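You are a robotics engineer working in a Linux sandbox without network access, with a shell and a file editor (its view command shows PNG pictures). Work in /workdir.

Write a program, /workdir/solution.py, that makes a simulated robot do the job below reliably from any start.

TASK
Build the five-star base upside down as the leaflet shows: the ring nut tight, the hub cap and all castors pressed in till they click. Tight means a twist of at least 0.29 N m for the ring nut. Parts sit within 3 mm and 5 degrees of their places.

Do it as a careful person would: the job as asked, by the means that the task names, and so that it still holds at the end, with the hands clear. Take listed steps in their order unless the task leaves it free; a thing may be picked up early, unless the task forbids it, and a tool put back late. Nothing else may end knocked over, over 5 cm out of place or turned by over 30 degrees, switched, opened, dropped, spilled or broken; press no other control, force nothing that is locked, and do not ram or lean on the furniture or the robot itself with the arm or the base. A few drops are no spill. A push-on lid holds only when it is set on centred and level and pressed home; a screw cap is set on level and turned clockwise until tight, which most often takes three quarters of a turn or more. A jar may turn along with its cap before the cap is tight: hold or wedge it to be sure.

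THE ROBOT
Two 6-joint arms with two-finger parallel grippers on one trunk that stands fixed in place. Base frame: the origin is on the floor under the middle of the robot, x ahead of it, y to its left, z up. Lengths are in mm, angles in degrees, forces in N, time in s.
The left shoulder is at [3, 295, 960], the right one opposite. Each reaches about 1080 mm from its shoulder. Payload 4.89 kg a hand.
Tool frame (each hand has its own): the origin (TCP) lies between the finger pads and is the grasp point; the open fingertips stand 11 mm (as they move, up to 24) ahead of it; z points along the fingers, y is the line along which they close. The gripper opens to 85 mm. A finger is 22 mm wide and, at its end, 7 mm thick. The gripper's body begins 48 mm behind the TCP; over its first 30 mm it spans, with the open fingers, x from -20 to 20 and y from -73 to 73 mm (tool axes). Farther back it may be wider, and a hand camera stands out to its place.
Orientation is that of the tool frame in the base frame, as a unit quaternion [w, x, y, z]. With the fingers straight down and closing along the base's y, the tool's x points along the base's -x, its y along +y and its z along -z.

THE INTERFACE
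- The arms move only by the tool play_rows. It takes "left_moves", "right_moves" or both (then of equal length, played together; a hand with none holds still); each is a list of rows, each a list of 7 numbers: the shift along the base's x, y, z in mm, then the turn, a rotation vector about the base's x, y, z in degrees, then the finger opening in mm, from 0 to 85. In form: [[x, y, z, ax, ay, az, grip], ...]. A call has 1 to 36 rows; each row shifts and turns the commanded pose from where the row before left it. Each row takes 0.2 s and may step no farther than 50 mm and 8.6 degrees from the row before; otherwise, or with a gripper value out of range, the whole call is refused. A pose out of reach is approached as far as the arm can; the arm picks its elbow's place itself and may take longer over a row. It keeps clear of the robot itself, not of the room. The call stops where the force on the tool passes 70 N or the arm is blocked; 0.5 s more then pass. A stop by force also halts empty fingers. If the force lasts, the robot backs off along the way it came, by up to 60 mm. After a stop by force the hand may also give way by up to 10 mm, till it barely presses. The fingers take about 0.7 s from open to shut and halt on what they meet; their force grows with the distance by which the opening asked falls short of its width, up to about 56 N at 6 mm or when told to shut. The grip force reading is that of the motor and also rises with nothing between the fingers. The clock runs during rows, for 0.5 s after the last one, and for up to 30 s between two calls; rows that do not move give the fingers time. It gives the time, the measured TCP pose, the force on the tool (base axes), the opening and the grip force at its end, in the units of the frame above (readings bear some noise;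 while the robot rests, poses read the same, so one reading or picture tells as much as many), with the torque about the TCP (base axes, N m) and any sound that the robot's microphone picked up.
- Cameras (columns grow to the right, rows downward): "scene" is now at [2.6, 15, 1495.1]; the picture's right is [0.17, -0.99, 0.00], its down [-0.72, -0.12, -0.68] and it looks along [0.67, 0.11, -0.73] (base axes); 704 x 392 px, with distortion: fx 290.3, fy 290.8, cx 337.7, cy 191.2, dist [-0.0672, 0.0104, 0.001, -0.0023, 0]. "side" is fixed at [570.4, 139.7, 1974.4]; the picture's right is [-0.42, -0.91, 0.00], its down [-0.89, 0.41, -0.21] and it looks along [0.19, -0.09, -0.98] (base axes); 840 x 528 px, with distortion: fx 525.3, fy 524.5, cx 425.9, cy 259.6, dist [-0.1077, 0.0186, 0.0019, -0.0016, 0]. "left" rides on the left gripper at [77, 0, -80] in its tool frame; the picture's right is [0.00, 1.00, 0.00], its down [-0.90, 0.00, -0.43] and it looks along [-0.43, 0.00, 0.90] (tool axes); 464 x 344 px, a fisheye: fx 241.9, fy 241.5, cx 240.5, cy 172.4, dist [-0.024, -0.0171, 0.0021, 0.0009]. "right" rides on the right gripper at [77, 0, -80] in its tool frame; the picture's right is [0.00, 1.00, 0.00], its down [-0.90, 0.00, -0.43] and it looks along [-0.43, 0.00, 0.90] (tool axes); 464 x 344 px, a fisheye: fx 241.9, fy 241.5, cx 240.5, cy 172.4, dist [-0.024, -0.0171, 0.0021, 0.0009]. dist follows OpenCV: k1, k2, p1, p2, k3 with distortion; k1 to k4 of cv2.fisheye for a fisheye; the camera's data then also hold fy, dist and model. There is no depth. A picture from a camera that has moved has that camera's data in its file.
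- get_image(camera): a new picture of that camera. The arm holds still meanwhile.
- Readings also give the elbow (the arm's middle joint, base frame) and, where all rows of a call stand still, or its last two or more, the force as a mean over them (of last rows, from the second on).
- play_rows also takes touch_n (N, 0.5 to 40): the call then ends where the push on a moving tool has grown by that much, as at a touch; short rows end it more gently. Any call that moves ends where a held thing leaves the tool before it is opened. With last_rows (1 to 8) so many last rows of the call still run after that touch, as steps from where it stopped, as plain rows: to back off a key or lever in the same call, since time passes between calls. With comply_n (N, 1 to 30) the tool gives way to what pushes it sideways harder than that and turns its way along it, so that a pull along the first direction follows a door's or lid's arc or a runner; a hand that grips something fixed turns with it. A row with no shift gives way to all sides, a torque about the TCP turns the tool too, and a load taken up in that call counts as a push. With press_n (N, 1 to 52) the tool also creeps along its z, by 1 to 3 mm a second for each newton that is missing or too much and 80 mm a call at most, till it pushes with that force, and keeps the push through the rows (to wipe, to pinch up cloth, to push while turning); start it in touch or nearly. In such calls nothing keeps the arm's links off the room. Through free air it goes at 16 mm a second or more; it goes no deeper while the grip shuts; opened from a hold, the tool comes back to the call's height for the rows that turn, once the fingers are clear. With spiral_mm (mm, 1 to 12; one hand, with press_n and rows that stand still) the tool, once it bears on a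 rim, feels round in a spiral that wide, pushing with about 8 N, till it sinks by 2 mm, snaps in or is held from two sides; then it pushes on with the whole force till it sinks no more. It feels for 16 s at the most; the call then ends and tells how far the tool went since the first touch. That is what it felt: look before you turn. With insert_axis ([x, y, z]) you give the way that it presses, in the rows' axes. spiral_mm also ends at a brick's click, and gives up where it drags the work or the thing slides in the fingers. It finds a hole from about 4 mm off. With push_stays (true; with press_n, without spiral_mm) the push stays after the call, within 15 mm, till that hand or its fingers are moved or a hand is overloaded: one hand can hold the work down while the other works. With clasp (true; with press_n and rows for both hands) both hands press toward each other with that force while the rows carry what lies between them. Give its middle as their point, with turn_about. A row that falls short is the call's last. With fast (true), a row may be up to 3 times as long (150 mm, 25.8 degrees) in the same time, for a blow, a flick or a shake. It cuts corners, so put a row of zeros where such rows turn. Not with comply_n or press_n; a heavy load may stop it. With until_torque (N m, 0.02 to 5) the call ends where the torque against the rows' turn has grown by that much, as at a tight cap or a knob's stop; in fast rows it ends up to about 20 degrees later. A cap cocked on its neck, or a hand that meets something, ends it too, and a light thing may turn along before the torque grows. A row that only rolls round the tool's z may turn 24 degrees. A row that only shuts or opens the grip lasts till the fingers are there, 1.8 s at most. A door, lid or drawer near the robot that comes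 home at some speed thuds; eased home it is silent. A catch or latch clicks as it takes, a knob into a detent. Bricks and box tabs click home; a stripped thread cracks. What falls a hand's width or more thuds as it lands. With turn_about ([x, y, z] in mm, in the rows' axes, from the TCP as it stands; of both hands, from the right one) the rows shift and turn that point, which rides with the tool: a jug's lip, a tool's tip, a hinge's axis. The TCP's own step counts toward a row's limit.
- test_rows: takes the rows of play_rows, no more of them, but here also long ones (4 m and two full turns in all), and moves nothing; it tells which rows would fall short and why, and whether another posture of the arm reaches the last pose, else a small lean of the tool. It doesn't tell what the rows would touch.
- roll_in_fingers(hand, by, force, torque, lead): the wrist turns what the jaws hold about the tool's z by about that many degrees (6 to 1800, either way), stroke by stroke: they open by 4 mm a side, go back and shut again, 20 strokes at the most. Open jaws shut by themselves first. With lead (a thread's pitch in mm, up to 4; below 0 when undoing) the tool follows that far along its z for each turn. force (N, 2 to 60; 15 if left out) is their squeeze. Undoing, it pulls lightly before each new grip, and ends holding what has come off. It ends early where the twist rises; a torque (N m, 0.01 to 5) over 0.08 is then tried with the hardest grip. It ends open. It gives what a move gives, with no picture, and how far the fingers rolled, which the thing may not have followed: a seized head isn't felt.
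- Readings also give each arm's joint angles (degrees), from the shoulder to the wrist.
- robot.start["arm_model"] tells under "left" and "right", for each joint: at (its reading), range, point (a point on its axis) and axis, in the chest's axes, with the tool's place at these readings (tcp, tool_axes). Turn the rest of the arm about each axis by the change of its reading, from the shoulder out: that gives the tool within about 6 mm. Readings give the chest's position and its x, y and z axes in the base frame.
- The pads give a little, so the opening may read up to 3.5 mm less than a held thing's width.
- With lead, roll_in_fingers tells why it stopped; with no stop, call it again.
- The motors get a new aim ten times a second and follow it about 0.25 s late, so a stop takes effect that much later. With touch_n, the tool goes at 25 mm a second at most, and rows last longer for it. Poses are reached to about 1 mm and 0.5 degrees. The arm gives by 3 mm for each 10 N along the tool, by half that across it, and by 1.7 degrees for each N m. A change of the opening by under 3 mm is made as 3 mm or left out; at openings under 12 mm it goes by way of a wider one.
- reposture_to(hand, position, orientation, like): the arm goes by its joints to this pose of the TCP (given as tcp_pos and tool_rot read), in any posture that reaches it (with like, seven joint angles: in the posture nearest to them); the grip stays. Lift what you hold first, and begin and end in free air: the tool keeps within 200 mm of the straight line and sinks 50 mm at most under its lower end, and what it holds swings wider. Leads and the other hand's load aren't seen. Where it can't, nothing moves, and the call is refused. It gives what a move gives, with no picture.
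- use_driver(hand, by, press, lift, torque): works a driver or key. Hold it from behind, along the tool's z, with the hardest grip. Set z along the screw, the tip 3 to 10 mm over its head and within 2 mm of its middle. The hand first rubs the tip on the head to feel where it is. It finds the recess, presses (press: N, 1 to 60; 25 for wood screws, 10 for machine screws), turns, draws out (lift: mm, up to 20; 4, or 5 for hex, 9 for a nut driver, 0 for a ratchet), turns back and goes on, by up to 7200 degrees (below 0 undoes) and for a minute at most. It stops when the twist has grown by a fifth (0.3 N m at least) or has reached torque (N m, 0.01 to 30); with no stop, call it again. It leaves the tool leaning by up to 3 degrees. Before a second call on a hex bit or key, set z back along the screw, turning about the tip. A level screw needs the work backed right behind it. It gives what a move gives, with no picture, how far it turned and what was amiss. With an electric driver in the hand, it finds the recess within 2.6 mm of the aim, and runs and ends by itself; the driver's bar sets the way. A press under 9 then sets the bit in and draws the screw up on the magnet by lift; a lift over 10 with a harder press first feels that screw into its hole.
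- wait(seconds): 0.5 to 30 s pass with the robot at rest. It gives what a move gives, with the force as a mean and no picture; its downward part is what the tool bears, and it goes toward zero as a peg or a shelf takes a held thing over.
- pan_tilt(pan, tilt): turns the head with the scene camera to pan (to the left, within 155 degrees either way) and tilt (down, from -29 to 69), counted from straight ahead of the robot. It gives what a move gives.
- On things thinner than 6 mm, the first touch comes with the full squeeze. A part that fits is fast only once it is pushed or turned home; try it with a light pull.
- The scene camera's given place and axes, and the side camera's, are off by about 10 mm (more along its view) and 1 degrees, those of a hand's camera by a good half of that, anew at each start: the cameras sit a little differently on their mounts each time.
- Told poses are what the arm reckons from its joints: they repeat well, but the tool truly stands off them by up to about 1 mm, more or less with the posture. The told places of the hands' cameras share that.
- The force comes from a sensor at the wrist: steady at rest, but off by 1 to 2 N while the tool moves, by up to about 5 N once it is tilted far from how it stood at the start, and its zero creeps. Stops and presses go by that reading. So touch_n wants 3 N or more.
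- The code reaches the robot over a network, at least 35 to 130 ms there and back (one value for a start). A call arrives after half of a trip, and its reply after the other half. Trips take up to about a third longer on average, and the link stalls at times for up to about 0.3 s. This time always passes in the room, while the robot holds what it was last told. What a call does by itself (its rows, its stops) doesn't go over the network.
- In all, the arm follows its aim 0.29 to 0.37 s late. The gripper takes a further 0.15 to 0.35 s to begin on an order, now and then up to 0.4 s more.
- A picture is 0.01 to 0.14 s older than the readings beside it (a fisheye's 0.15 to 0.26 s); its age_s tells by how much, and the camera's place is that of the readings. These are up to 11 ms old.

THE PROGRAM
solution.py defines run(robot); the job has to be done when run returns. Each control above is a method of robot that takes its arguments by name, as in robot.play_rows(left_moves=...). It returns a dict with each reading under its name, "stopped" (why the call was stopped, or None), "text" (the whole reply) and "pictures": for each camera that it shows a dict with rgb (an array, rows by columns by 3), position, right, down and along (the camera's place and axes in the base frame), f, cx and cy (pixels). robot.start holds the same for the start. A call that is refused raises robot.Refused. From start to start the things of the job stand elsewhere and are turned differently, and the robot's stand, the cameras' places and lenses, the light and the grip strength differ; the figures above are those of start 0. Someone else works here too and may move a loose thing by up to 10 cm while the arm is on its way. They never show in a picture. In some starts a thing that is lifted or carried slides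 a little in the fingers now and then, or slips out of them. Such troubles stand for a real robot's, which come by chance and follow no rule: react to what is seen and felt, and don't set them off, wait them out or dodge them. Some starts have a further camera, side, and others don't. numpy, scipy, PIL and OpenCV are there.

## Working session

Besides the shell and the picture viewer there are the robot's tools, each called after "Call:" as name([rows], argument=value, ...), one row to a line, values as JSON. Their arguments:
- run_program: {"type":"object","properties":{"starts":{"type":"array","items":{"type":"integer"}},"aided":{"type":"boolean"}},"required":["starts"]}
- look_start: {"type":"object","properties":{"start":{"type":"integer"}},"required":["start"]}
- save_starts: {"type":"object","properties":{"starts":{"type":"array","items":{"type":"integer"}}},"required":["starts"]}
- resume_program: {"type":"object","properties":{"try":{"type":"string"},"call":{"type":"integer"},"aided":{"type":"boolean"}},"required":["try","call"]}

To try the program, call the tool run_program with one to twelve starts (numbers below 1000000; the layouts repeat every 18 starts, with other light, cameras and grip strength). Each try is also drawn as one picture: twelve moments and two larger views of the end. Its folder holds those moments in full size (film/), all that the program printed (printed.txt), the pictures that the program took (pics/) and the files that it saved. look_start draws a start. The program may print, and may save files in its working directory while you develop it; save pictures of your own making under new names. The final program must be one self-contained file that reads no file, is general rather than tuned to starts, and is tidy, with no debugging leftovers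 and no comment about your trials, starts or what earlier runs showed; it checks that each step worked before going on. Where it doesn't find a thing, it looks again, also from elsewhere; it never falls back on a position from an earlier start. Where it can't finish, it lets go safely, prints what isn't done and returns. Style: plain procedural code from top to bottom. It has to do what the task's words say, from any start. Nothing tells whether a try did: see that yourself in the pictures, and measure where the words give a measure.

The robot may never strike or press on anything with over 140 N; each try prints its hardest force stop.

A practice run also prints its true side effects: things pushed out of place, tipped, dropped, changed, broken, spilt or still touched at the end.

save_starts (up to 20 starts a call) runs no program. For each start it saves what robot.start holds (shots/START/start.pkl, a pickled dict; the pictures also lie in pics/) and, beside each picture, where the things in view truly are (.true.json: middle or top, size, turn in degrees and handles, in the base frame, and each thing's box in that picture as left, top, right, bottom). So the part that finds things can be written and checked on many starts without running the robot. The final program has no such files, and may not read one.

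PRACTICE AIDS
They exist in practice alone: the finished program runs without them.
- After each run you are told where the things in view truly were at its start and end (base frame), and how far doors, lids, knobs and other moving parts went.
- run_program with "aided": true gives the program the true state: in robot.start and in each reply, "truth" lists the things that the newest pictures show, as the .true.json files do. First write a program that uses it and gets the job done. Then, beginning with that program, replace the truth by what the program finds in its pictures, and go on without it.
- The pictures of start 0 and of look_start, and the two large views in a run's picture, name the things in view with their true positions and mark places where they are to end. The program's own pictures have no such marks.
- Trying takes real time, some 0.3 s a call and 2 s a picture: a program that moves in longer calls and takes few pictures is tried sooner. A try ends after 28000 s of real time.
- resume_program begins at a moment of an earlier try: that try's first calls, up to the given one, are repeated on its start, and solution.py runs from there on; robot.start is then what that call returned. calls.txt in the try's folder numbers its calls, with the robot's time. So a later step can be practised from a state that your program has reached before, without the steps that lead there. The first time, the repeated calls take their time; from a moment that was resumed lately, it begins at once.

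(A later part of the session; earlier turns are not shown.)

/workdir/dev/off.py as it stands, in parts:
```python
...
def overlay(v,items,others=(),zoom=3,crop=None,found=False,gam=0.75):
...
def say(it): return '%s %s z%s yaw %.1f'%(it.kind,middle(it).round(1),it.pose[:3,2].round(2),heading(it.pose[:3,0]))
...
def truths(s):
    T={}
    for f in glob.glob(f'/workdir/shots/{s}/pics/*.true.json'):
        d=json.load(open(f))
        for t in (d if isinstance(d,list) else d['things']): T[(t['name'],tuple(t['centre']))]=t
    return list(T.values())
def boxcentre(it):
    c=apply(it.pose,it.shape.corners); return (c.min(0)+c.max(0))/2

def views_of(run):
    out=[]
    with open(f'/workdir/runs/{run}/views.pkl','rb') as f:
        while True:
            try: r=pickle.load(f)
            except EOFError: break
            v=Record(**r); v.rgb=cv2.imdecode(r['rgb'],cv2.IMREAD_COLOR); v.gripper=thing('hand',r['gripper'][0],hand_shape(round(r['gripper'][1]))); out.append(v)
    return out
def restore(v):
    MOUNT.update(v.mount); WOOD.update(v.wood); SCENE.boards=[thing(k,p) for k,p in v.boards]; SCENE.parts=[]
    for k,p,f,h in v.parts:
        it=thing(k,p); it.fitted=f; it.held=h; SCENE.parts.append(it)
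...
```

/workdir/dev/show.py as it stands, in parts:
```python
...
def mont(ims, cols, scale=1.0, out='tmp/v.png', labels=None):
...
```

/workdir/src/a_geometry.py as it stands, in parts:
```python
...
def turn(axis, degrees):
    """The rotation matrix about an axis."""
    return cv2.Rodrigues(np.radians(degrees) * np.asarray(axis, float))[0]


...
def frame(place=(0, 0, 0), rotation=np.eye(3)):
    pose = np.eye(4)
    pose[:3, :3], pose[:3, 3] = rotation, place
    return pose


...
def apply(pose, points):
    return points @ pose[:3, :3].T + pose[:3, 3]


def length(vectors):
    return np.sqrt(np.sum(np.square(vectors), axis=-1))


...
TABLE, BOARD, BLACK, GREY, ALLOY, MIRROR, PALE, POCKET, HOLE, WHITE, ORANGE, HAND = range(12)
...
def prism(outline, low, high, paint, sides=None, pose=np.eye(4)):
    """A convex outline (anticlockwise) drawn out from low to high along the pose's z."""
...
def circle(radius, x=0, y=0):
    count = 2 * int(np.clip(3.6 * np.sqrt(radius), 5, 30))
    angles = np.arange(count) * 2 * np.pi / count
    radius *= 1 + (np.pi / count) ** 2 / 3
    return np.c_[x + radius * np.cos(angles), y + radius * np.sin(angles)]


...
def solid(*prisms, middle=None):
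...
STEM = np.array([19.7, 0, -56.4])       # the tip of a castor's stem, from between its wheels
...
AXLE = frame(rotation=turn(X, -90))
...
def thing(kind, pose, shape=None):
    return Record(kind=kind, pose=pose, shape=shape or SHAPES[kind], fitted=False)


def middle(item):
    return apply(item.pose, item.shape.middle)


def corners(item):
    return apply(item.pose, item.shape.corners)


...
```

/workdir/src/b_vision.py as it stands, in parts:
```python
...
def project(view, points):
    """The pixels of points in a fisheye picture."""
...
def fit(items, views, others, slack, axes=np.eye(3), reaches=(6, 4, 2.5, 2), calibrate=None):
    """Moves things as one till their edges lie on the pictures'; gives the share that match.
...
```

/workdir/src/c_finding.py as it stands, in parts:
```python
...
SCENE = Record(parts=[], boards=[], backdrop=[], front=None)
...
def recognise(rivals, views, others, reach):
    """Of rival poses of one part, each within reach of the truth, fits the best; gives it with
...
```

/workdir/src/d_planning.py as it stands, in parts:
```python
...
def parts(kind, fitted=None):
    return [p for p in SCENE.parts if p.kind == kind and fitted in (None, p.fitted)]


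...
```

```bash
cd /workdir; sed -n '/^ 413.0 carrier/,/^ 423.7 MISHAP/p' runs/010_start13/log.txt | cut -c1-260; echo; sed -n '/^ 332.2 carrier/,/^ 348.0 confirm/p' runs/010_start15/log.txt | cut -c1-260; echo; sed -n '/^ 512.2 pick/,/^ 536.8 hold/p' runs/010_start15/log.txt | cut -c1-260;echo; sed -n '/^ 743.5 pick/,/^ 766.2 MISHAP/p' runs/010_start15/log.txt | cut -c1-260; echo;  sed -n '/^ 358.4 pick/,/^ 386.9 confirm/p' runs/010_start15/log.txt | cut -c1-260;  sed -n '/^ 257.8 confirm/,/^ 318.7 choice/p' runs/010_start15/log.txt | cut -c1-200
```

```text
 413.0 carrier 0.78 moved [-0.2 -0.   0. ] [-0. -0.  0.]
 415.2    . l 5 [768.4 145.  853. ] lean 1 roll -1 F [ 1.   0.  -0.3] Mz 0.03 w 36.8  
 417.7    . l 8 touch_=5 [767.1 144.9 839.4] lean 0 roll -1 F [1.  0.3 0.4] Mz 0.02 w 36.8 the force on the tool changed by as much 
 417.7 left 1.8 [-0.3  0.1]
 419.5    . l 5 press_=25 [767.4 145.2 838. ] lean 1 roll -1 F [-5.2  2.4 23.5] Mz 0.02 w 36.8  heard: snap
 421.8    . l 1 [767.4 145.2 838. ] lean 1 roll -1 F [ 1.1  0.2 -0.5] Mz 0.02 w 48.5  
 423.7    . l 5 [771.7 142.7 870.2] lean 0 roll -4 F [ 0.7  0.2 -1.3] Mz -0.01 w 85.2  
 423.7 MISHAP the left hand was held up on its way

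 332.2 carrier 0.82 moved [-0.2 -0.1  0. ] [0. 0. 0.]
 334.1    . l 5 [737.5 152.  853.6] lean 0 roll -7 F [0.4 0.1 0.2] Mz 0.01 w 37.2  
 335.8    . l 8 touch_=5 [737.9 151.1 847.4] lean 0 roll -6 F [-0.4  0.8 -0.1] Mz 0.01 w 37.2 the force on the tool changed by as much 
 342.6    . l 3 press_=10 spiral=4 [735.7 150.3 839.6] lean 1 roll -6 F [-2.  -0.1  0.6] Mz -0.01 w 37.2 it sank and bears again, or is held from the left tool went since the first touch: [-2.2, -1.1, 0.2]
 342.6 left 1.8 [-2.  -1.1]
 344.2    . l 5 press_=25 [735.5 150.3 838.2] lean 1 roll -6 F [-8.7  3.5 23.6] Mz 0.01 w 37.2  heard: snap
 346.3    . l 1 [735.5 150.4 838.2] lean 1 roll -6 F [0.4 0.3 0. ] Mz 0.0 w 48.5  
 348.0    . l 5 [744.9 150.1 871.4] lean 0 roll -4 F [-0.3  0.5 -0.3] Mz -0.01 w 85.2  
 348.0    view 51 left
 348.0 base 0.87 moved [-1.6 -0.9 -0. ] [ 0.  -0.  -0.1]
 348.0 confirm 0.86 moved [-0.6  0.4 -0. ] [-0. -0.  0.]

 512.2 pick right 0.1 True 0
 514.2    . r 5 [ 749.  -380.4  856.3] lean 5 roll 50 F [ 0.5 -0.3  0.8] Mz -0.01 w 55.3  
 517.0    . r 11 touch_=5 [ 749.7 -380.5  810.9] lean 5 roll 50 F [0.8 0.8 0. ] Mz 0.0 w 55.3  
 519.1    . r 1 [ 749.7 -380.5  810.9] lean 5 roll 50 F [0.9 0.3 1. ] Mz 0.0 w 43.2  
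 523.0    . r 16 [540.  246.  860.1] lean 0 roll -7 F [ 0.4 -0.1 -0.6] Mz -0.01 w 43.2  
 523.0    view 74 right
 523.0 hold 0.48 moved [ 0.4 -0.4  0.4] [ 0.2  0.1 -0.3]
 523.0 base 0.82 moved [ 0.3  0.5 -0. ] [ 0.  -0.  -0.2]
 523.0 carrier 0.91 moved [-0.2  0.2 -0. ] [0. 0. 0.]
 525.0    . r 5 [541.4 247.1 846.2] lean 0 roll -7 F [ 0.3 -0.2  0.7] Mz 0.0 w 43.2  
 526.3    . r 12 touch_=5 [541.  247.1 846.1] lean 0 roll -7 F [-0.1 -0.1  0.8] Mz 0.0 w 43.2 the force on the tool changed by as much 
 532.0    . r 3 press_=10 spiral=4 [539.9 246.8 826.6] lean 1 roll -7 F [ 0.2 -0.6  2. ] Mz 0.0 w 43.2 it sank and bears again, or is held from the right tool went since the first touch: [-1.2, -0.1, -19.4]
 533.9    . r 6 press_=15 [540.3 247.6 825.4] lean 2 roll -7 F [-0.6 -1.1 15.6] Mz 0.0 w 43.2  
 533.9 left 7.3 [-0.6  0.5]
 535.1    . r 3 [539.7 247.1 860. ] lean 1 roll -7 F [-0.1 -0.2 -1.5] Mz -0.03 w 43.2  
 536.8    . r 5 [540.6 247.  860.5] lean 0 roll -7 F [-0.1 -0.4 -1. ] Mz -0.02 w 43.2  
 536.8    view 75 right
 536.8 hold 0.52 moved [-0.2 -0.3  0.4] [-0.1 -0.3 -0.2]

 743.5 pick right 0.3 True 0
 745.5    . r 5 [ 834.1 -296.7  859.2] lean 1 roll -88 F [ 0.3 -0.9  0.5] Mz 0.0 w 54.7  
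 748.1    . r 10 touch_=5 [ 834.  -296.1  815.2] lean 2 roll -88 F [ 0.2 -0.6 -0.3] Mz -0.01 w 54.7  
 750.0    . r 1 [ 834.  -296.1  815.3] lean 2 roll -88 F [ 0.4 -0.3  0.2] Mz 0.0 w 43.2  
 753.7    . r 15 [541.1 247.8 860. ] lean 0 roll -7 F [ 0.3 -0.9 -0.6] Mz -0.02 w 43.2  
 753.7    view 108 right
 753.7 hold 0.49 moved [ 0.1 -0.7 -0. ] [-0.1  0.3 -0.3]
 753.7 base 0.82 moved [-0.8 -1.6 -0. ] [-0.   0.  -0.4]
 753.7 carrier 0.91 moved [0.  0.1 0. ] [-0. -0. -0.]
 755.7    . r 5 [540.8 248.8 845.5] lean 0 roll -8 F [ 0.6 -0.3 -0.4] Mz 0.0 w 43.2  
 758.6    . r 12 touch_=5 [540.2 248.6 821.2] lean 0 roll -8 F [ 0.2 -0.9  1.3] Mz 0.01 w 43.2 the force on the tool changed by as much 
 758.6 left 3.2 [-0.3 -0. ]
 760.3    . r 5 press_=25 [541.3 249.2 820.2] lean 0 roll -8 F [-1.2 -2.2 23.3] Mz -0.01 w 43.2  
 762.0    . r 5 press_=40 [541.1 249.  819.6] lean 1 roll -8 F [-4.2 -6.2 39.1] Mz -0.05 w 43.2  heard: snap
 764.3    . r 1 [541.2 249.1 819.8] lean 1 roll -8 F [ 0.2 -1.3  0.7] Mz 0.0 w 54.7  
 766.2    . r 6 [545.1 250.8 858.3] lean 1 roll -14 F [ 0.5 -0.2  0.7] Mz 0.0 w 84.8  
 766.2 MISHAP the right hand was held up on its way

 358.4 pick right 0.0 True 0
 360.9    . r 5 [ 626.5 -430.5  805.3] lean 0 roll -0 F [0.6 0.6 0.5] Mz 0.0 w 35.2  
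 362.5    . r 5 touch_=5 [ 626.8 -430.5  788.7] lean 0 roll -0 F [-0.1 -0.1  0.4] Mz 0.01 w 35.2  
 363.8    . r 1 [ 626.8 -430.6  788.8] lean 0 roll -0 F [0.4 0.3 0.3] Mz 0.0 w 21.9  
 367.1    . r 13 [604.4 -25.  829.3] lean 0 roll -3 F [ 0.4  0.  -0.3] Mz 0.01 w 21.9  
 367.1    view 54 right
 367.1 hold 0.79 moved [ 0.2 -0.2  0. ] [-0.1 -0.3 -0. ]
 367.1 base 0.66 moved [ 0.2 -1.7  0. ] [ 0.   0.  -0.5]
 367.1 carrier 0.7 moved [ 0.2 -0.4  0. ] [ 0.  -0.  -0.1]
 369.0    . r 5 [593.  -28.7 813.9] lean 0 roll -3 F [-0.3  0.1 -0.2] Mz 0.01 w 21.9  
 370.5    . r 11 touch_=5 [594.5 -29.  809.6] lean 1 roll -3 F [0.3 0.5 1.9] Mz 0.03 w 21.9 the force on the tool changed by as much 
 383.3    . r 3 press_=10 spiral=4 [589.9 -25.8 794. ] lean 0 roll -4 F [ 0.1 -0.4  1.5] Mz 0.03 w 21.9 it sank and bears again, or is held from the right tool went since the first touch: [-4.6, 3.4, -15.9]
 383.3 left 4.8 [-4.1  3.1]
 384.6    . r 1 [589.9 -25.8 793.9] lean 0 roll -4 F [0.4 0.  0. ] Mz 0.02 w 34.9  
 386.9    . r 5 [599.6 -27.5 831.5] lean 0 roll -9 F [ 0.2  0.6 -0.1] Mz 0.0 w 85.2  
 386.9    view 55 right
 386.9 base 0.83 moved [-1.   0.1  0. ] [ 0.   0.  -0.9]
 386.9 confirm 0.95 moved [0.1 0.5 0. ] [-0. -0.  0.]
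 257.8 confirm 0.79 moved [-0.6 -0.1  0.1] [ 0.  -0.1  0. ]
 261.7    . l 15 [738.4 151.9 840.8] lean 0 roll 156 F [-0.3  1.   0.4] Mz 0.01 w 70.0  
 263.8    . l 7 touch_=5 [738.  151.7 810. ] lean 0 roll 156 F [0.1 0.7 0.1] Mz 0.0 w 70.0  
 265.9    . l 1 [738.2 151.8 810.3] lean 0 roll 156 F [0.2 0.5 0. ] Mz 0.01 w 55.6  
 269.7    . l 13 press_=8 until_=0.18 [738.2 151.2 808.5] lean 0 roll -156 F [-0.9 -0.7  8.1] Mz 0.05 w 55.6  
 269.7 stroke 312 None
 271.3    . l 1 [738.2 151.2 808.5] lean 0 roll -156 F [0.3 0.8 0.1] Mz -0.01 w 70.4  
 274.6    . l 13 [738.3 151.7 805.2] lean 0 roll 156 F [-0.5  0.4 -0.4] Mz -0.01 w 70.4  
 275.5    . l 1 [738. 152. 811.] lean 0 roll 156 F [-0.1  0.5  0.2] Mz -0.01 w 70.4  
 277.6    . l 1 [738.1 152.1 810.9] lean 0 roll 156 F [0.  0.5 0.1] Mz -0.01 w 54.1  
 281.3    . l 13 press_=8 until_=0.18 [737.9 151.1 809.2] lean 0 roll -156 F [-4.8 -0.9  8.9] Mz 0.04 w 54.1  
 281.3 stroke 624 None
 283.0    . l 1 [737.9 151.1 809.2] lean 0 roll -156 F [0.1 0.3 0.2] Mz -0.01 w 70.0  
 286.3    . l 13 [738.1 151.9 805.2] lean 0 roll 156 F [ 0.5  0.4 -0.2] Mz -0.01 w 70.0  
 287.1    . l 1 [738.1 152.1 811.4] lean 0 roll 156 F [-0.2  0.9 -0.4] Mz -0.01 w 70.0  
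 289.2    . l 1 [737.9 151.9 811.6] lean 0 roll 156 F [ 0.4  0.3 -0.1] Mz -0.02 w 55.9  
 298.7    . l 36 press_=8 until_=0.18 [737.8 151.3 809.9] lean 0 roll -154 F [-4.3 -2.2  7. ] Mz 0.02 w 55.9  
 298.7 stroke 933 None
 300.4    . l 1 [737.8 151.3 809.9] lean 0 roll -154 F [0.3 0.4 0. ] Mz -0.01 w 70.4  
 303.5    . l 12 [738.2 151.9 806. ] lean 0 roll 134 F [0.  0.4 0.3] Mz -0.01 w 70.4  
 304.8    . l 3 [738.3 151.7 811.6] lean 0 roll 156 F [ 0.3  0.7 -0.5] Mz -0.01 w 70.4  
 306.9    . l 1 [738.1 151.8 811.8] lean 0 roll 156 F [ 0.5  0.7 -0.3] Mz 0.01 w 55.6  
 311.4    . l 36 press_=8 until_=0.18 [739.2 151.9 811.1] lean 0 roll 7 F [0.6 1.  0.1] Mz -0.25 w 55.6 the torque grew by the amount asked; the 
 311.4 stroke 1083 stopped in row 18 (left hand): the torque grew by the amount asked; the commanded pose is now the measured one
 312.6    . l 3 press_=20 [739.2 151.9 811. ] lean 0 roll 5 F [-5.8  2.8 20.4] Mz 0.49 w 55.6  
 313.9    . l 3 press_=20 [739.2 151.9 811. ] lean 0 roll 5 F [-5.7  2.8 20.1] Mz 0.4 w 55.6  
 315.2    . l 3 press_=20 [739.2 151.8 811. ] lean 0 roll 3 F [-5.5  1.9 20.9] Mz 0.73 w 55.6  
 316.4    . l 3 press_=20 [739.2 151.8 810.9] lean 0 roll 3 F [-5.8  2.  20.7] Mz 0.59 w 55.6  
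 318.7    . l 1 [739.2 151.8 810.9] lean 0 roll 3 F [-0.2  0.7 -0.2] Mz -0.01 w 70.4  
 318.7 choice left 0.0 True cap [869.5 527.7 759.5] z[-0.  0.  1.] yaw -0.2
```

```bash
cd /workdir; python3 -c "
exec(open('dev/off.py').read())
V=views_of('010_start15'); ims=[]
for i in (72,73,74,106,107,108):
    restore(V[i]); ims.append(overlay(V[i],SCENE.parts,zoom=1.5,gam=0.6))
mont(ims,3)"
```

```text
(no output)
```

View /workdir/tmp/v.png

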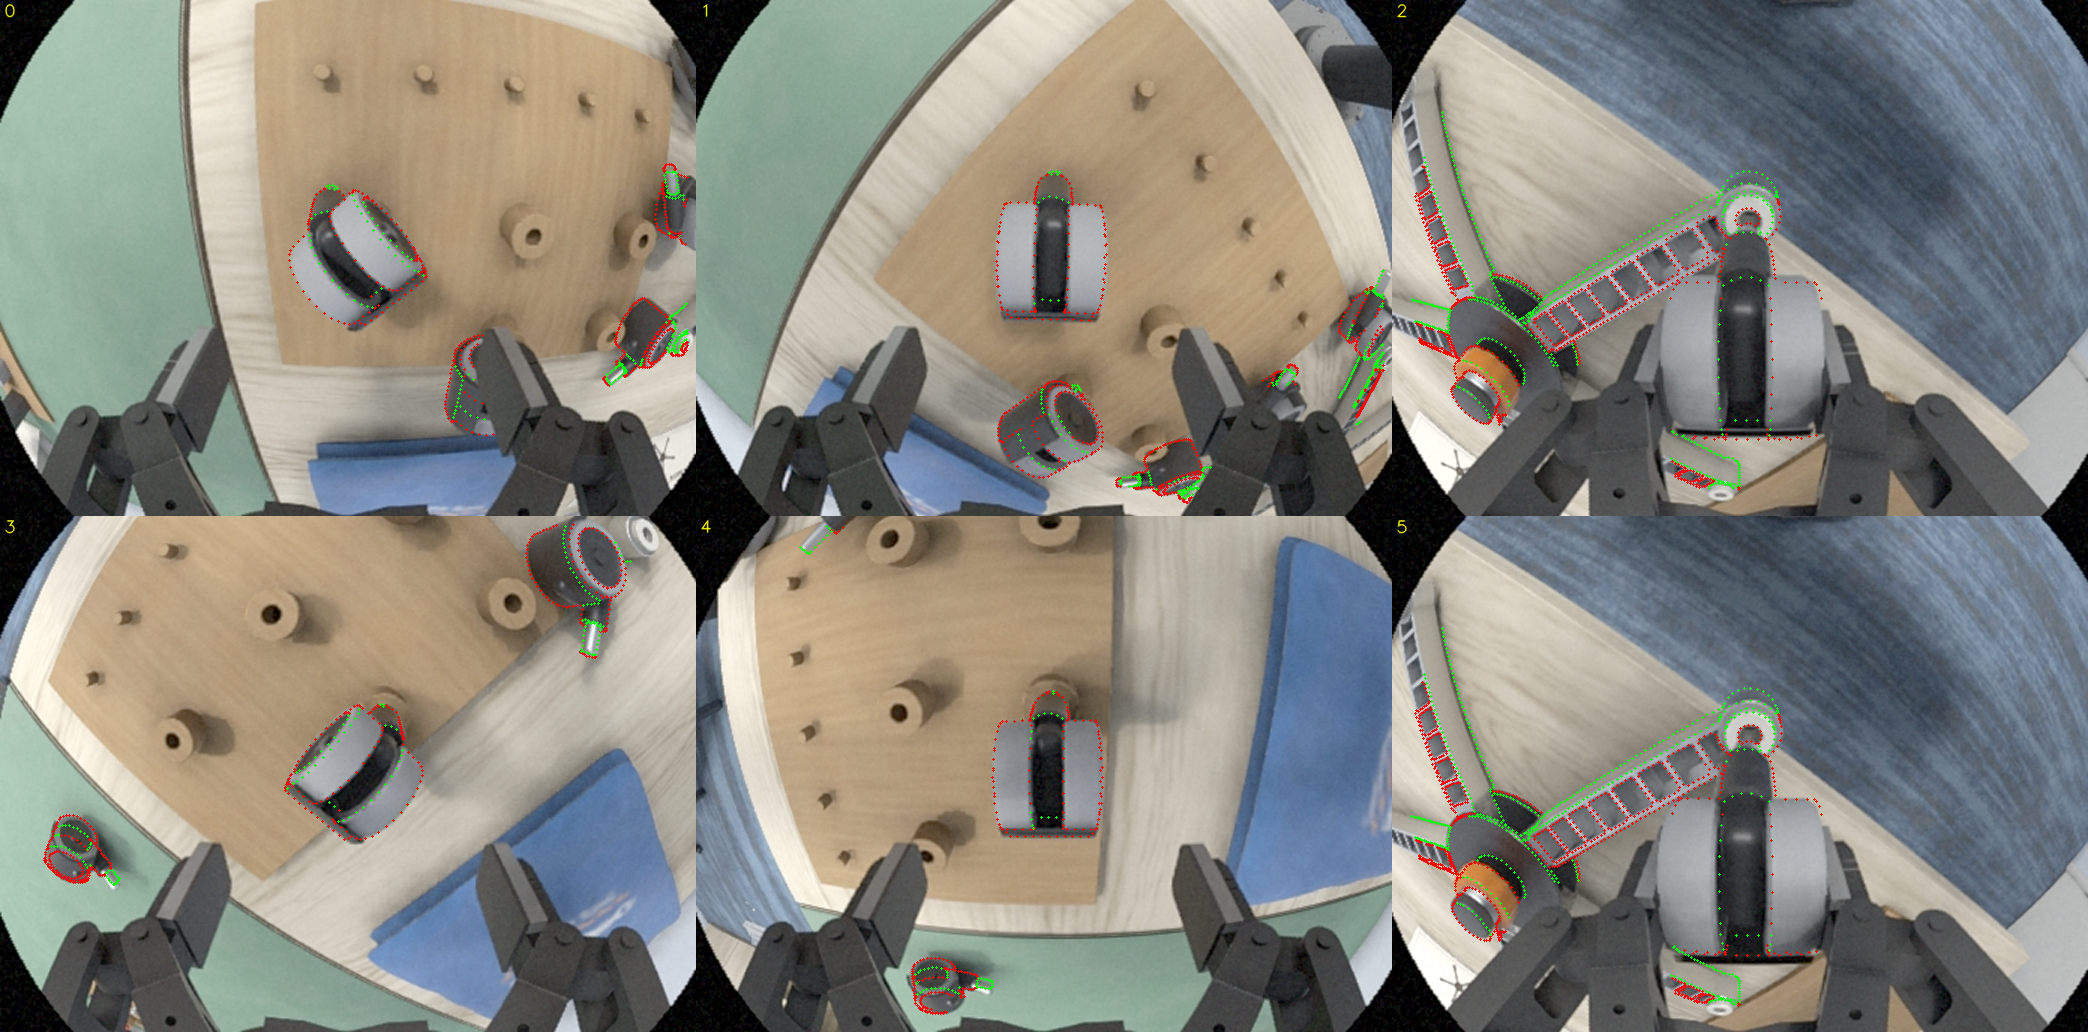

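```bash
cd /workdir; ls shots; python3 -c "
exec(open('dev/off.py').read())
for t in truths(15):
    if 'castor' in t['name'] and 'bush' not in t['name']: print({k:v for k,v in t.items() if k!='box'})
V=views_of('010_start15')
for i in (17,74,108):
    restore(V[i])
    for p in parts('castor'): print(i,say(p),'box',boxcentre(p).round(1),np.ptp(corners(p),axis=0).round(0), 'tip',apply(p.pose,STEM).round(1))
"
```

```text
0
1
10
11
12
13
14
15
16
17
2
3
4
5
6
7
8
9
{'name': 'soft tread castor', 'centre': [713.0, -127.0, 769.0], 'size': [54.0, 43.0, 82.0], 'yaw': 127.0, 'tilt': 97, 'foot_top_z': [738.0, 800.0]}
{'name': 'soft tread castor', 'centre': [592.0, -123.0, 767.0], 'size': [54.0, 43.0, 82.0], 'yaw': 125.0, 'tilt': 92, 'foot_top_z': [739.0, 795.0]}
{'name': 'soft tread castor', 'centre': [746.0, -383.0, 789.0], 'size': [54.0, 43.0, 82.0], 'yaw': 43.0, 'tilt': 5, 'foot_top_z': [745.0, 832.0]}
{'name': 'soft tread castor', 'centre': [853.0, -126.0, 769.0], 'size': [54.0, 43.0, 82.0], 'yaw': -151.0, 'tilt': 100, 'foot_top_z': [738.0, 800.0]}
17 castor [ 834.1 -296.2  807.9] z[-0.01 -0.05  1.  ] yaw 90.7 box [ 834.1 -295.2  792.5] [45. 59. 80.] tip [ 834.5 -273.8  752.5]
17 castor [ 842.9 -113.4  764.3] z[-0.51  0.85 -0.16] yaw 30.1 box [ 853.8 -119.6  764.3] [78. 69. 50.] tip [ 888.5 -151.2  771.7]
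17 castor [ 748.9 -381.   803.2] z[0.06 0.05 1.  ] yaw -136.6 box [ 749.9 -380.1  788. ] [66. 66. 80.] tip [ 731.2 -397.2  748.5]
17 castor [ 724.  -116.3  766.5] z[ 0.8   0.59 -0.12] yaw -52.2 box [ 718.3 -127.   766.5] [61. 84. 51.] tip [ 690.9 -165.   776.7]
17 castor [ 603.3 -112.4  766.2] z[ 0.82  0.58 -0.04] yaw -54.4 box [ 597.4 -123.1  766.2] [64. 83. 50.] tip [ 568.5 -160.6  772.2]
74 castor [ 834.1 -296.2  807.9] z[-0.01 -0.05  1.  ] yaw 90.7 box [ 834.1 -295.2  792.5] [45. 59. 80.] tip [ 834.5 -273.8  752.5]
74 castor [ 842.9 -113.4  764.3] z[-0.51  0.85 -0.16] yaw 30.1 box [ 853.8 -119.6  764.3] [78. 69. 50.] tip [ 888.5 -151.2  771.7]
74 castor [539.6 246.2 853.5] z[0. 0. 1.] yaw -141.9 box [540.8 246.9 837.5] [66. 64. 81.] tip [524.  233.8 797.1]
74 castor [ 724.  -116.3  766.5] z[ 0.8   0.59 -0.12] yaw -52.2 box [ 718.3 -127.   766.5] [61. 84. 51.] tip [ 690.9 -165.   776.7]
74 castor [ 603.3 -112.4  766.2] z[ 0.82  0.58 -0.04] yaw -54.4 box [ 597.4 -123.1  766.2] [64. 83. 50.] tip [ 568.5 -160.6  772.2]
108 castor [ 843.1 -113.4  765.3] z[-0.51  0.85 -0.16] yaw 30.1 box [ 854.  -119.7  765.3] [78. 69. 50.] tip [ 888.7 -151.3  772.4]
108 castor [ 711.3 -561.9  765.2] z[-0.79  0.56  0.25] yaw 58.1 box [ 725.1 -563.7  765.2] [88. 55. 56.] tip [ 765.9 -577.3  746.4]
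108 castor [ 603.1 -112.5  765.8] z[ 0.81  0.59 -0.08] yaw -53.3 box [ 597.3 -123.4  765.8] [62. 83. 50.] tip [ 569.3 -161.1  773. ]
108 castor [541.1 248.5 852.7] z[-0.   -0.01  1.  ] yaw -142.0 box [542.2 249.2 836.7] [66. 64. 81.] tip [525.6 236.8 796.2]
108 castor [ 724.6 -117.1  766.7] z[ 0.8   0.58 -0.13] yaw -52.7 box [ 718.7 -127.4  766.7] [61. 84. 51.] tip [ 691.1 -165.2  777.9]
```

```bash
cd /workdir; python3 -c "
exec(open('dev/off.py').read())
V=views_of('010_start13'); ims=[]
for i in (34,37,42,43,44,46,47,48):
    restore(V[i]); ims.append(overlay(V[i],[],zoom=1.1,gam=0.8))
mont(ims,4,labels=(34,37,42,43,44,46,47,48))"
```

```text
(no output)
```

View /workdir/tmp/v.png

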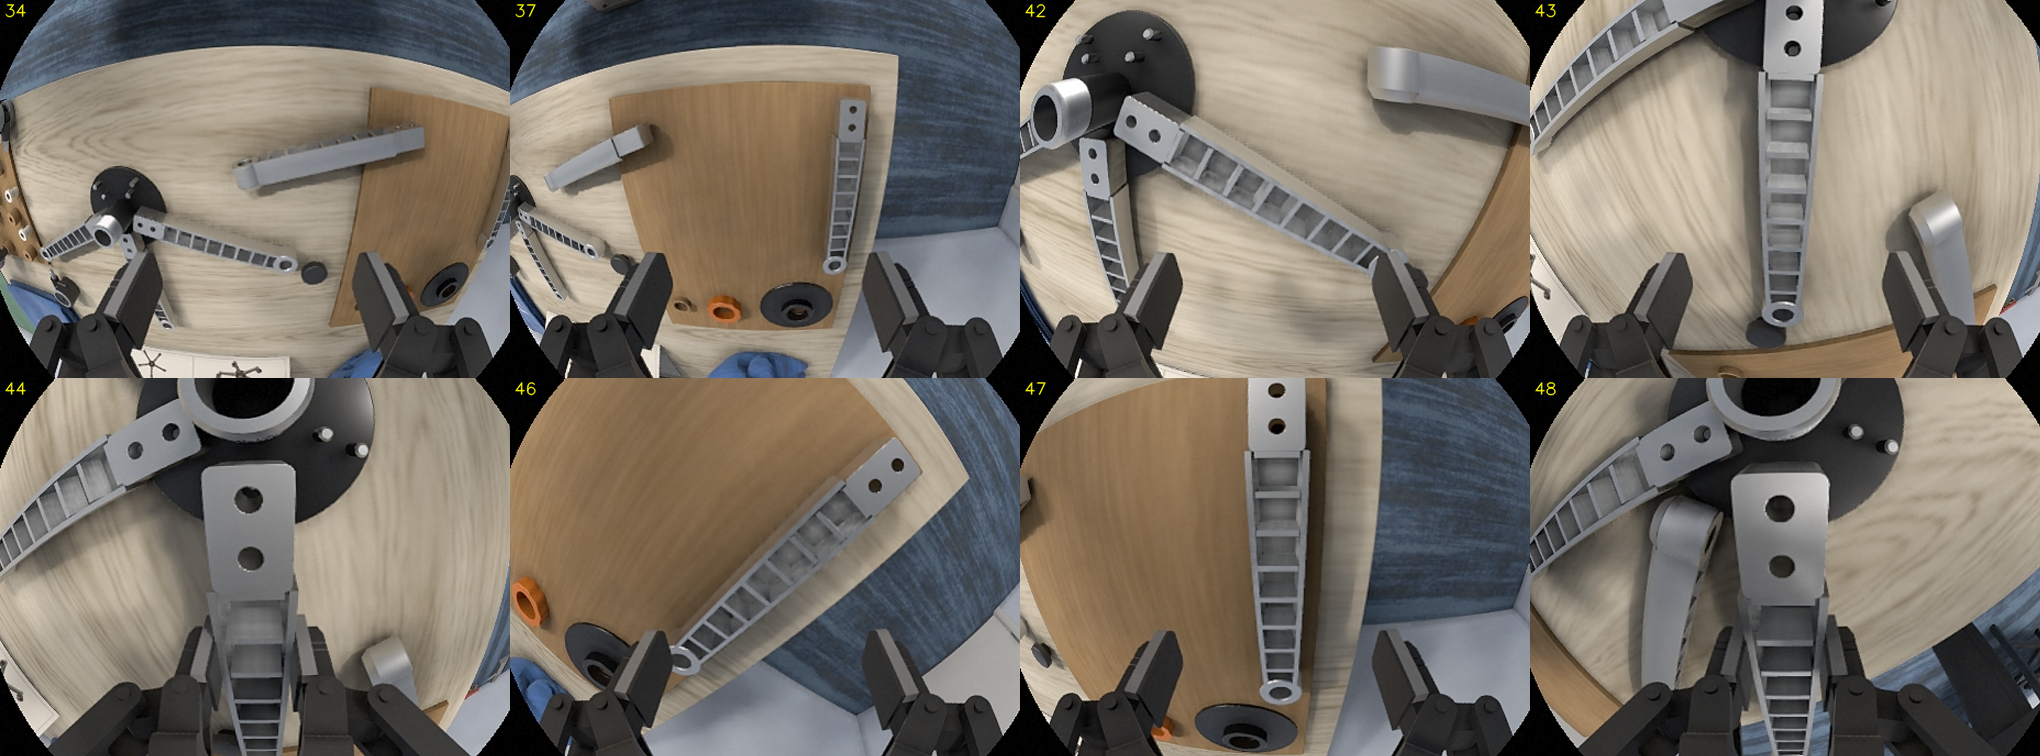

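```bash
cd /workdir; grep -n "view\|inspect\|hold\|found" runs/010_start15/log.txt | sed -n '/ 662\|671\./,$p' | grep -B2 "inspect\|hold\|found" | grep -v "^--" | cut -c1-120 | tr '\n' ';' | sed 's/  */ /g' | cut -c1-3000
```

```text
488: 671.4 view 91 right;489: 671.4 inspect 0.01 castor [ 544.9 -577.7 803.3] z[-0.1 -0.06 0.99] yaw -179.6 moved [-15.2 -18. 1.8] [ 3.1 -4;491: 673.8 view 92 right;493: 676.2 view 93 right;494: 676.2 found again castor [ 715.2 -559.2 759.5] z[-0.93 0.35 0.14] yaw 71.5;497: 684.0 view 94 right;499: 686.4 view 95 right;500: 686.4 inspect 0.21 castor [ 713.5 -564.1 762.2] z[-0.83 -0.36 0.42] yaw -66.4 moved [-1.7 -5. 2.7] [170.8 1.2;528: 741.1 view 106 right;530: 743.5 view 107 right;531: 743.5 inspect 0.7 castor [ 834.5 -296.2 808. ] z[-0. -0.03 1. ] yaw 90.5 moved [ 0. 0. -0.] [-0.3 0.2 -0.1];537: 753.7 view 108 right;538: 753.7 hold 0.49 moved [ 0.1 -0.7 -0. ] [-0.1 0.3 -0.3];613: 873.0 view 133 left;615: 875.2 view 134 left;616: 875.2 inspect 0.69 castor [ 726.1 -114.5 765.1] z[ 0.79 0.6 -0.12] yaw -51.5 moved [ 1.8 1.9 -1.8] [-0.3 0.4 ;626: 894.8 view 135 left;628: 897.0 view 136 left;629: 897.0 inspect 0.64 castor [634.3 315.6 761. ] z[ 1. -0.03 0. ] yaw -91.8 moved [-0.6 1.7 0.4] [-0.5 -0.1 -1.7;701:1017.9 view 161 left;703:1020.2 view 162 left;704:1020.2 inspect 0.68 castor [609.3 296.7 761. ] z[ 0.93 -0.38 0. ] yaw -112.3 moved [-1.5 0.5 0.8] [-0.3 1.9 -0.;710:1031.3 view 163 left;711:1031.3 hold 0.17 moved [-0.3 0.3 -0.2] [0.1 0.2 0.2];752:1102.2 view 176 right;754:1104.6 view 177 right;755:1104.6 inspect 0.53 castor [528.8 228.9 812.1] z[ 0.01 -0. 1. ] yaw -137.4 moved [ 1.5 -18.2 13.5] [ 7.1 -0.1 ;761:1113.4 view 178 right;762:1113.4 hold 0.51 moved [-0.2 -0.2 -0.2] [-0.6 0.2 0.2];836:1226.5 view 203 right;838:1228.6 view 204 right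;839:1228.6 inspect 0.65 castor [ 843.5 -113.8 765.2] z[-0.5 0.85 -0.17] yaw 29.5 moved [ 0.4 -0.5 0.3] [-0.5 -0.3 -0;845:1241.2 view 205 right;846:1241.2 hold 0.27 moved [-1.6 0.5 -0.3] [0.2 0.5 0.3];886:1330.6 view 218 right;888:1332.9 view 219 right;889:1332.9 inspect 0.58 castor [523.3 228.3 812.7] z[0.02 0.01 1. ] yaw -136.0 moved [0.5 4.6 9.1] [-1.9 2.8 -0.3];895:1342.0 view 220 right;896:1342.0 hold 0.64 moved [-0.3 0. -0.2] [-0.6 0.3 0.3];912:1365.9 view 222 left;914:1368.1 view 223 left;915:1368.1 inspect 0.06 castor [598.3 -65.7 797.5] z[0.1 0.03 0.99] yaw 93.1 moved [-17.7 -15.2 -0.3] [ 0.4 3.1 -6.7];917:1370.3 view 224 left;919:1372.5 view 225 left;920:1372.5 found again castor [ 605.8 -111.4 762.9] z[ 0.82 0.57 -0.04] yaw -54.8;924:1380.5 view 226 right;926:1382.8 view 227 right;927:1382.8 inspect 0.68 castor [ 604.5 -112.7 765. ] z[ 0.82 0.58 -0.03] yaw -54.3 moved [-1.3 -1.3 2.1] [-0. -0.8 ;937:1400.9 view 228 right;939:1403.3 view 229 right;940:1403.3 inspect 0.68 castor [662.3 -78.5 760.8] z[ 1. -0.01 0. ] yaw -90.8 moved [0.3 1.1 0.2] [-0.5 -0.3 -0.7];946:1414.7 view 230 right;947:1414.7 hold 0.61 moved [-0.4 0.9 0.3] [-0.1 -0.4 0.7];983:1478.0 view 239 left;985:1480.4 view 240 left;986:1480.4 inspect 0.64 castor [864.2 -10.2 811.5] z[-0. 0.02 1. ] yaw -80.4 moved [-2.5 1.5 2.2] [0.5 1.9 1.4];992:1491.4 view 241 left;993:1491.4 hold 0.46 moved [-0. 0.2 -0.1] [0.4 0.2 0.1];
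```

```bash
cd /workdir; python3 -c "
exec(open('dev/off.py').read())
V=views_of('010_start15'); ims=[]; idx=(94,95,134,136,163,205,230,220)
for i in idx:
    restore(V[i]); v=V[i]; c=parts('castor'); held=[p for p in c if p.held]
    it=held[0] if held else min(c,key=lambda p:length(project(v,middle(p))-v.centre))
    ims.append(overlay(v,[it],SCENE.parts,zoom=2.6,gam=0.6,crop=500))
mont(ims,4,labels=idx)"
```

```text
(no output)
```

View /workdir/tmp/v.png

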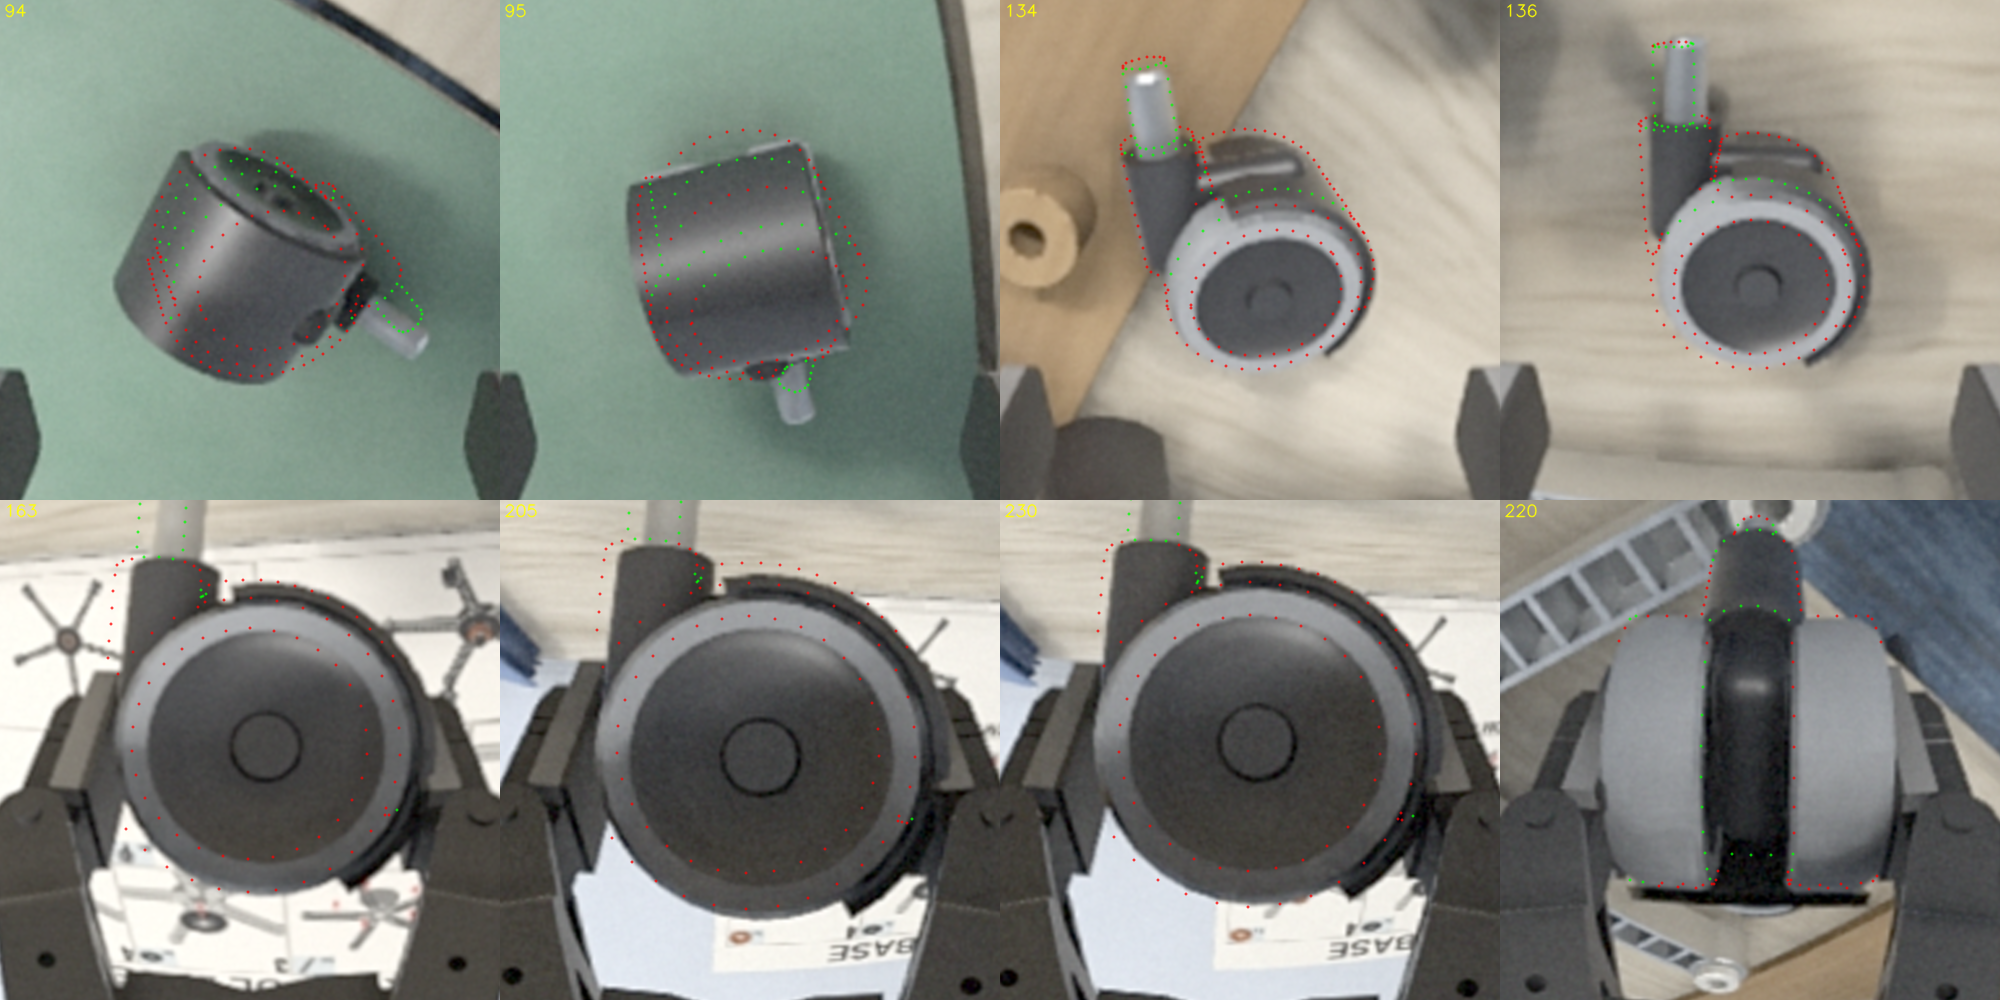

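```bash
cd /workdir; cat > tmp/t21.py <<'EOF'
exec(open('dev/off.py').read())
V=views_of('010_start15')
def castor(P):
    hood=[(P['hr']*np.cos(a),P['hr']*np.sin(a)) for a in np.radians(np.linspace(P['a0'],P['a1'],12))]
    return solid(prism(circle(P['R']),P['yi'],P['yo'],GREY,pose=AXLE),prism(circle(P['R']),-P['yo'],-P['yi'],GREY,pose=AXLE),
      prism(circle(P['cr']),-P['cy'],P['cy'],BLACK,pose=AXLE),prism(hood,-P['hy'],P['hy'],BLACK,pose=AXLE),
      prism(circle(P['br'],P['bx']),P['bz0'],P['bz1'],BLACK),prism(circle(P['sr'],P['bx']),P['sz'],P['bz0'],ALLOY,PALE),middle=(0,0,0))
P=dict(R=24.5,yi=6.6,yo=20.7,cr=18.85,cy=22,hr=28.2,a0=72,a1=207,hy=19.8,br=9,bx=19.7,bz0=-36.5,bz1=-2,sr=5,sz=-56.4)
sets=[(72,73),(106,107),(133,134),(135,136),(161,162),(203,204),(226,227),(228,229),(176,177),(239,240),(94,95),(74,),(108,),(163,),(205,),(230,),(220,),(241,)]
S=[]
for s in sets:
    v=V[s[-1]]; restore(v); c=parts('castor'); held=[p for p in c if p.held]
    it=held[0] if held else min(c,key=lambda p:length(project(v,middle(p))-v.centre))
    others=[p for p in SCENE.parts if p is not it]; vs=[V[i] for i in s]
    if s==(94,95):
        best=max(((fit([r],vs,[],[8,8,8,8,8,8],reaches=(12,8,5,3,2)),r) for r in [thing('castor',frame((715+dx,-559,768),turn(Z,180+y)@turn(Y,a))) for dx in (-8,0) for y in (-10,0,10) for a in (70,85,100)]),key=first); it=best[1]
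    elif len(s)==2: it=recognise([it],vs,others,16)[1]
    sc=fit([it],vs,others,[3,3,3,3,3,3],reaches=(10,7,4,3,2)); print(s,round(sc,2),say(it)); S.append([vs,it.pose,others])
def score(P,keep=False):
    sh=castor(P); tot=[]
    for e in S:
        it=thing('castor',e[1],sh); sc=fit([it],e[0],e[2],[3]*6,reaches=(4,2)); tot.append(sc)
        if keep: e[1]=it.pose
    return np.array(tot)
best=score(P,True).mean(); print(best,flush=True)
for rnd in range(4):
    for k in P:
        if k=='R': continue
        st=(6 if k in('a0','a1') else 3 if k=='bz1' else 0.7)/(1,1,2,2)[rnd]
        for d in (st,-st):
            ok=False
            while True:
                Q=dict(P); Q[k]=P[k]+d; s=score(Q).mean()
                if s>best+0.001: P=Q; best=score(P,True).mean(); ok=True
                else: break
            if ok: break
    print(round(best,3),{k:round(v,2) for k,v in P.items()},flush=True)
print(score(P))
sh=castor(P); ims=[]
for e in S:
    it=thing('castor',e[1],sh); print(say(it)); 
    ims.append(overlay(e[0][-1],[it],e[2],zoom=2.3,gam=0.6,crop=400))
mont([ims[i] for i in (0,2,3,5,10,11,13,14,15,17)],5)
EOF
timeout 550 python3 tmp/t21.py
```

```text
(72, 73) 0.76 castor [ 748.9 -380.7  804.3] z[0.06 0.06 1.  ] yaw -136.3
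(106, 107) 0.77 castor [ 834.5 -296.2  808. ] z[-0.   -0.03  1.  ] yaw 90.5
(133, 134) 0.76 castor [ 726.1 -114.5  765.1] z[ 0.79  0.6  -0.12] yaw -51.5
(135, 136) 0.68 castor [634.3 315.6 761. ] z[ 1.   -0.03  0.  ] yaw -91.9
(161, 162) 0.71 castor [609.3 296.7 761.1] z[ 0.93 -0.38  0.  ] yaw -112.3
(203, 204) 0.75 castor [ 843.5 -113.8  765.2] z[-0.5   0.85 -0.17] yaw 29.4
(226, 227) 0.74 castor [ 604.4 -112.7  765. ] z[ 0.82  0.58 -0.03] yaw -54.3
(228, 229) 0.73 castor [662.3 -78.5 760.8] z[ 1.   -0.01  0.  ] yaw -90.8
(176, 177) 0.64 castor [528.7 228.6 812.9] z[0.01 0.01 1.  ] yaw -137.3
(239, 240) 0.7 castor [864.1 -10.2 811.7] z[-0.    0.02  1.  ] yaw -80.4
(94, 95) 0.42 castor [ 712.  -560.9  763.6] z[-0.99 -0.01  0.13] yaw -177.8
(74,) 0.74 castor [539.2 244.3 852.3] z[-0.03 -0.03  1.  ] yaw -141.9
(108,) 0.74 castor [541.1 247.  854.3] z[0.02 0.   1.  ] yaw -141.7
(163,) 0.72 castor [952.8 246.  850.4] z[ 0.   -0.03  1.  ] yaw -100.7
(205,) 0.7 castor [864.7 -10.5 851.9] z[ 0.02 -0.03  1.  ] yaw -83.0
(230,) 0.71 castor [864.6 -13.  850.3] z[ 0.   -0.03  1.  ] yaw -83.1
(220,) 0.74 castor [523.6 225.  854.3] z[ 0.02 -0.    1.  ] yaw -136.5
(241,) 0.63 castor [615.6 -50.9 852.8] z[0.06 0.01 1.  ] yaw 148.5
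0.7043508940254206
0.719 {'R': 24.5, 'yi': 6.6, 'yo': 20.7, 'cr': 18.85, 'cy': 22, 'hr': 28.2, 'a0': 66.0, 'a1': 207, 'hy': 20.5, 'br': 9, 'bx': 19.7, 'bz0': -36.5, 'bz1': -5.0, 'sr': 5, 'sz': -56.4}
0.719 {'R': 24.5, 'yi': 6.6, 'yo': 20.7, 'cr': 18.85, 'cy': 22, 'hr': 28.2, 'a0': 66.0, 'a1': 207, 'hy': 20.5, 'br': 9, 'bx': 19.7, 'bz0': -36.5, 'bz1': -5.0, 'sr': 5, 'sz': -56.4}
0.724 {'R': 24.5, 'yi': 6.6, 'yo': 21.05, 'cr': 18.85, 'cy': 22, 'hr': 28.2, 'a0': 66.0, 'a1': 207, 'hy': 20.5, 'br': 9, 'bx': 19.7, 'bz0': -36.15, 'bz1': -5.0, 'sr': 5, 'sz': -56.4}
0.724 {'R': 24.5, 'yi': 6.6, 'yo': 21.05, 'cr': 18.85, 'cy': 22, 'hr': 28.2, 'a0': 66.0, 'a1': 207, 'hy': 20.5, 'br': 9, 'bx': 19.7, 'bz0': -36.15, 'bz1': -5.0, 'sr': 5, 'sz': -56.4}
[0.8  0.78 0.8  0.72 0.77 0.77 0.78 0.77 0.72 0.73 0.44 0.7  0.73 0.72 0.71 0.7  0.73 0.65]
castor [ 749.1 -380.8  803.9] z[0.06 0.06 1.  ] yaw -136.7
castor [ 834.7 -296.4  807.4] z[-0.01 -0.03  1.  ] yaw 90.7
castor [ 726.2 -114.6  765. ] z[ 0.79  0.6  -0.12] yaw -51.7
castor [634.4 315.5 760.8] z[ 1.   -0.04  0.  ] yaw -92.1
castor [609.2 296.5 760.9] z[ 0.92 -0.38 -0.  ] yaw -112.6
castor [ 843.5 -113.8  765. ] z[-0.5   0.85 -0.17] yaw 29.4
castor [ 604.5 -112.9  764.8] z[ 0.82  0.57 -0.03] yaw -54.6
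castor [662.3 -78.6 760.7] z[ 1.   -0.02  0.  ] yaw -91.1
castor [528.8 228.6 812.7] z[0.02 0.01 1.  ] yaw -137.4
castor [864.1 -10.3 811.8] z[-0.01  0.02  1.  ] yaw -80.5
castor [ 712.9 -561.2  762.4] z[-0.99 -0.01  0.14] yaw -176.5
castor [538.6 243.9 852.8] z[-0.05 -0.05  1.  ] yaw -141.6
castor [541.3 247.2 854.3] z[0.03 0.01 1.  ] yaw -141.7
castor [953.  245.6 850.4] z[-0.   -0.05  1.  ] yaw -101.9
castor [865. -11. 852.] z[ 0.02 -0.05  1.  ] yaw -84.7
castor [864.9 -13.4 850.3] z[ 0.   -0.04  1.  ] yaw -84.6
castor [523.7 225.1 854.3] z[0.03 0.01 1.  ] yaw -136.4
castor [616.  -50.5 853.1] z[ 0.1  -0.03  0.99] yaw 149.2
```

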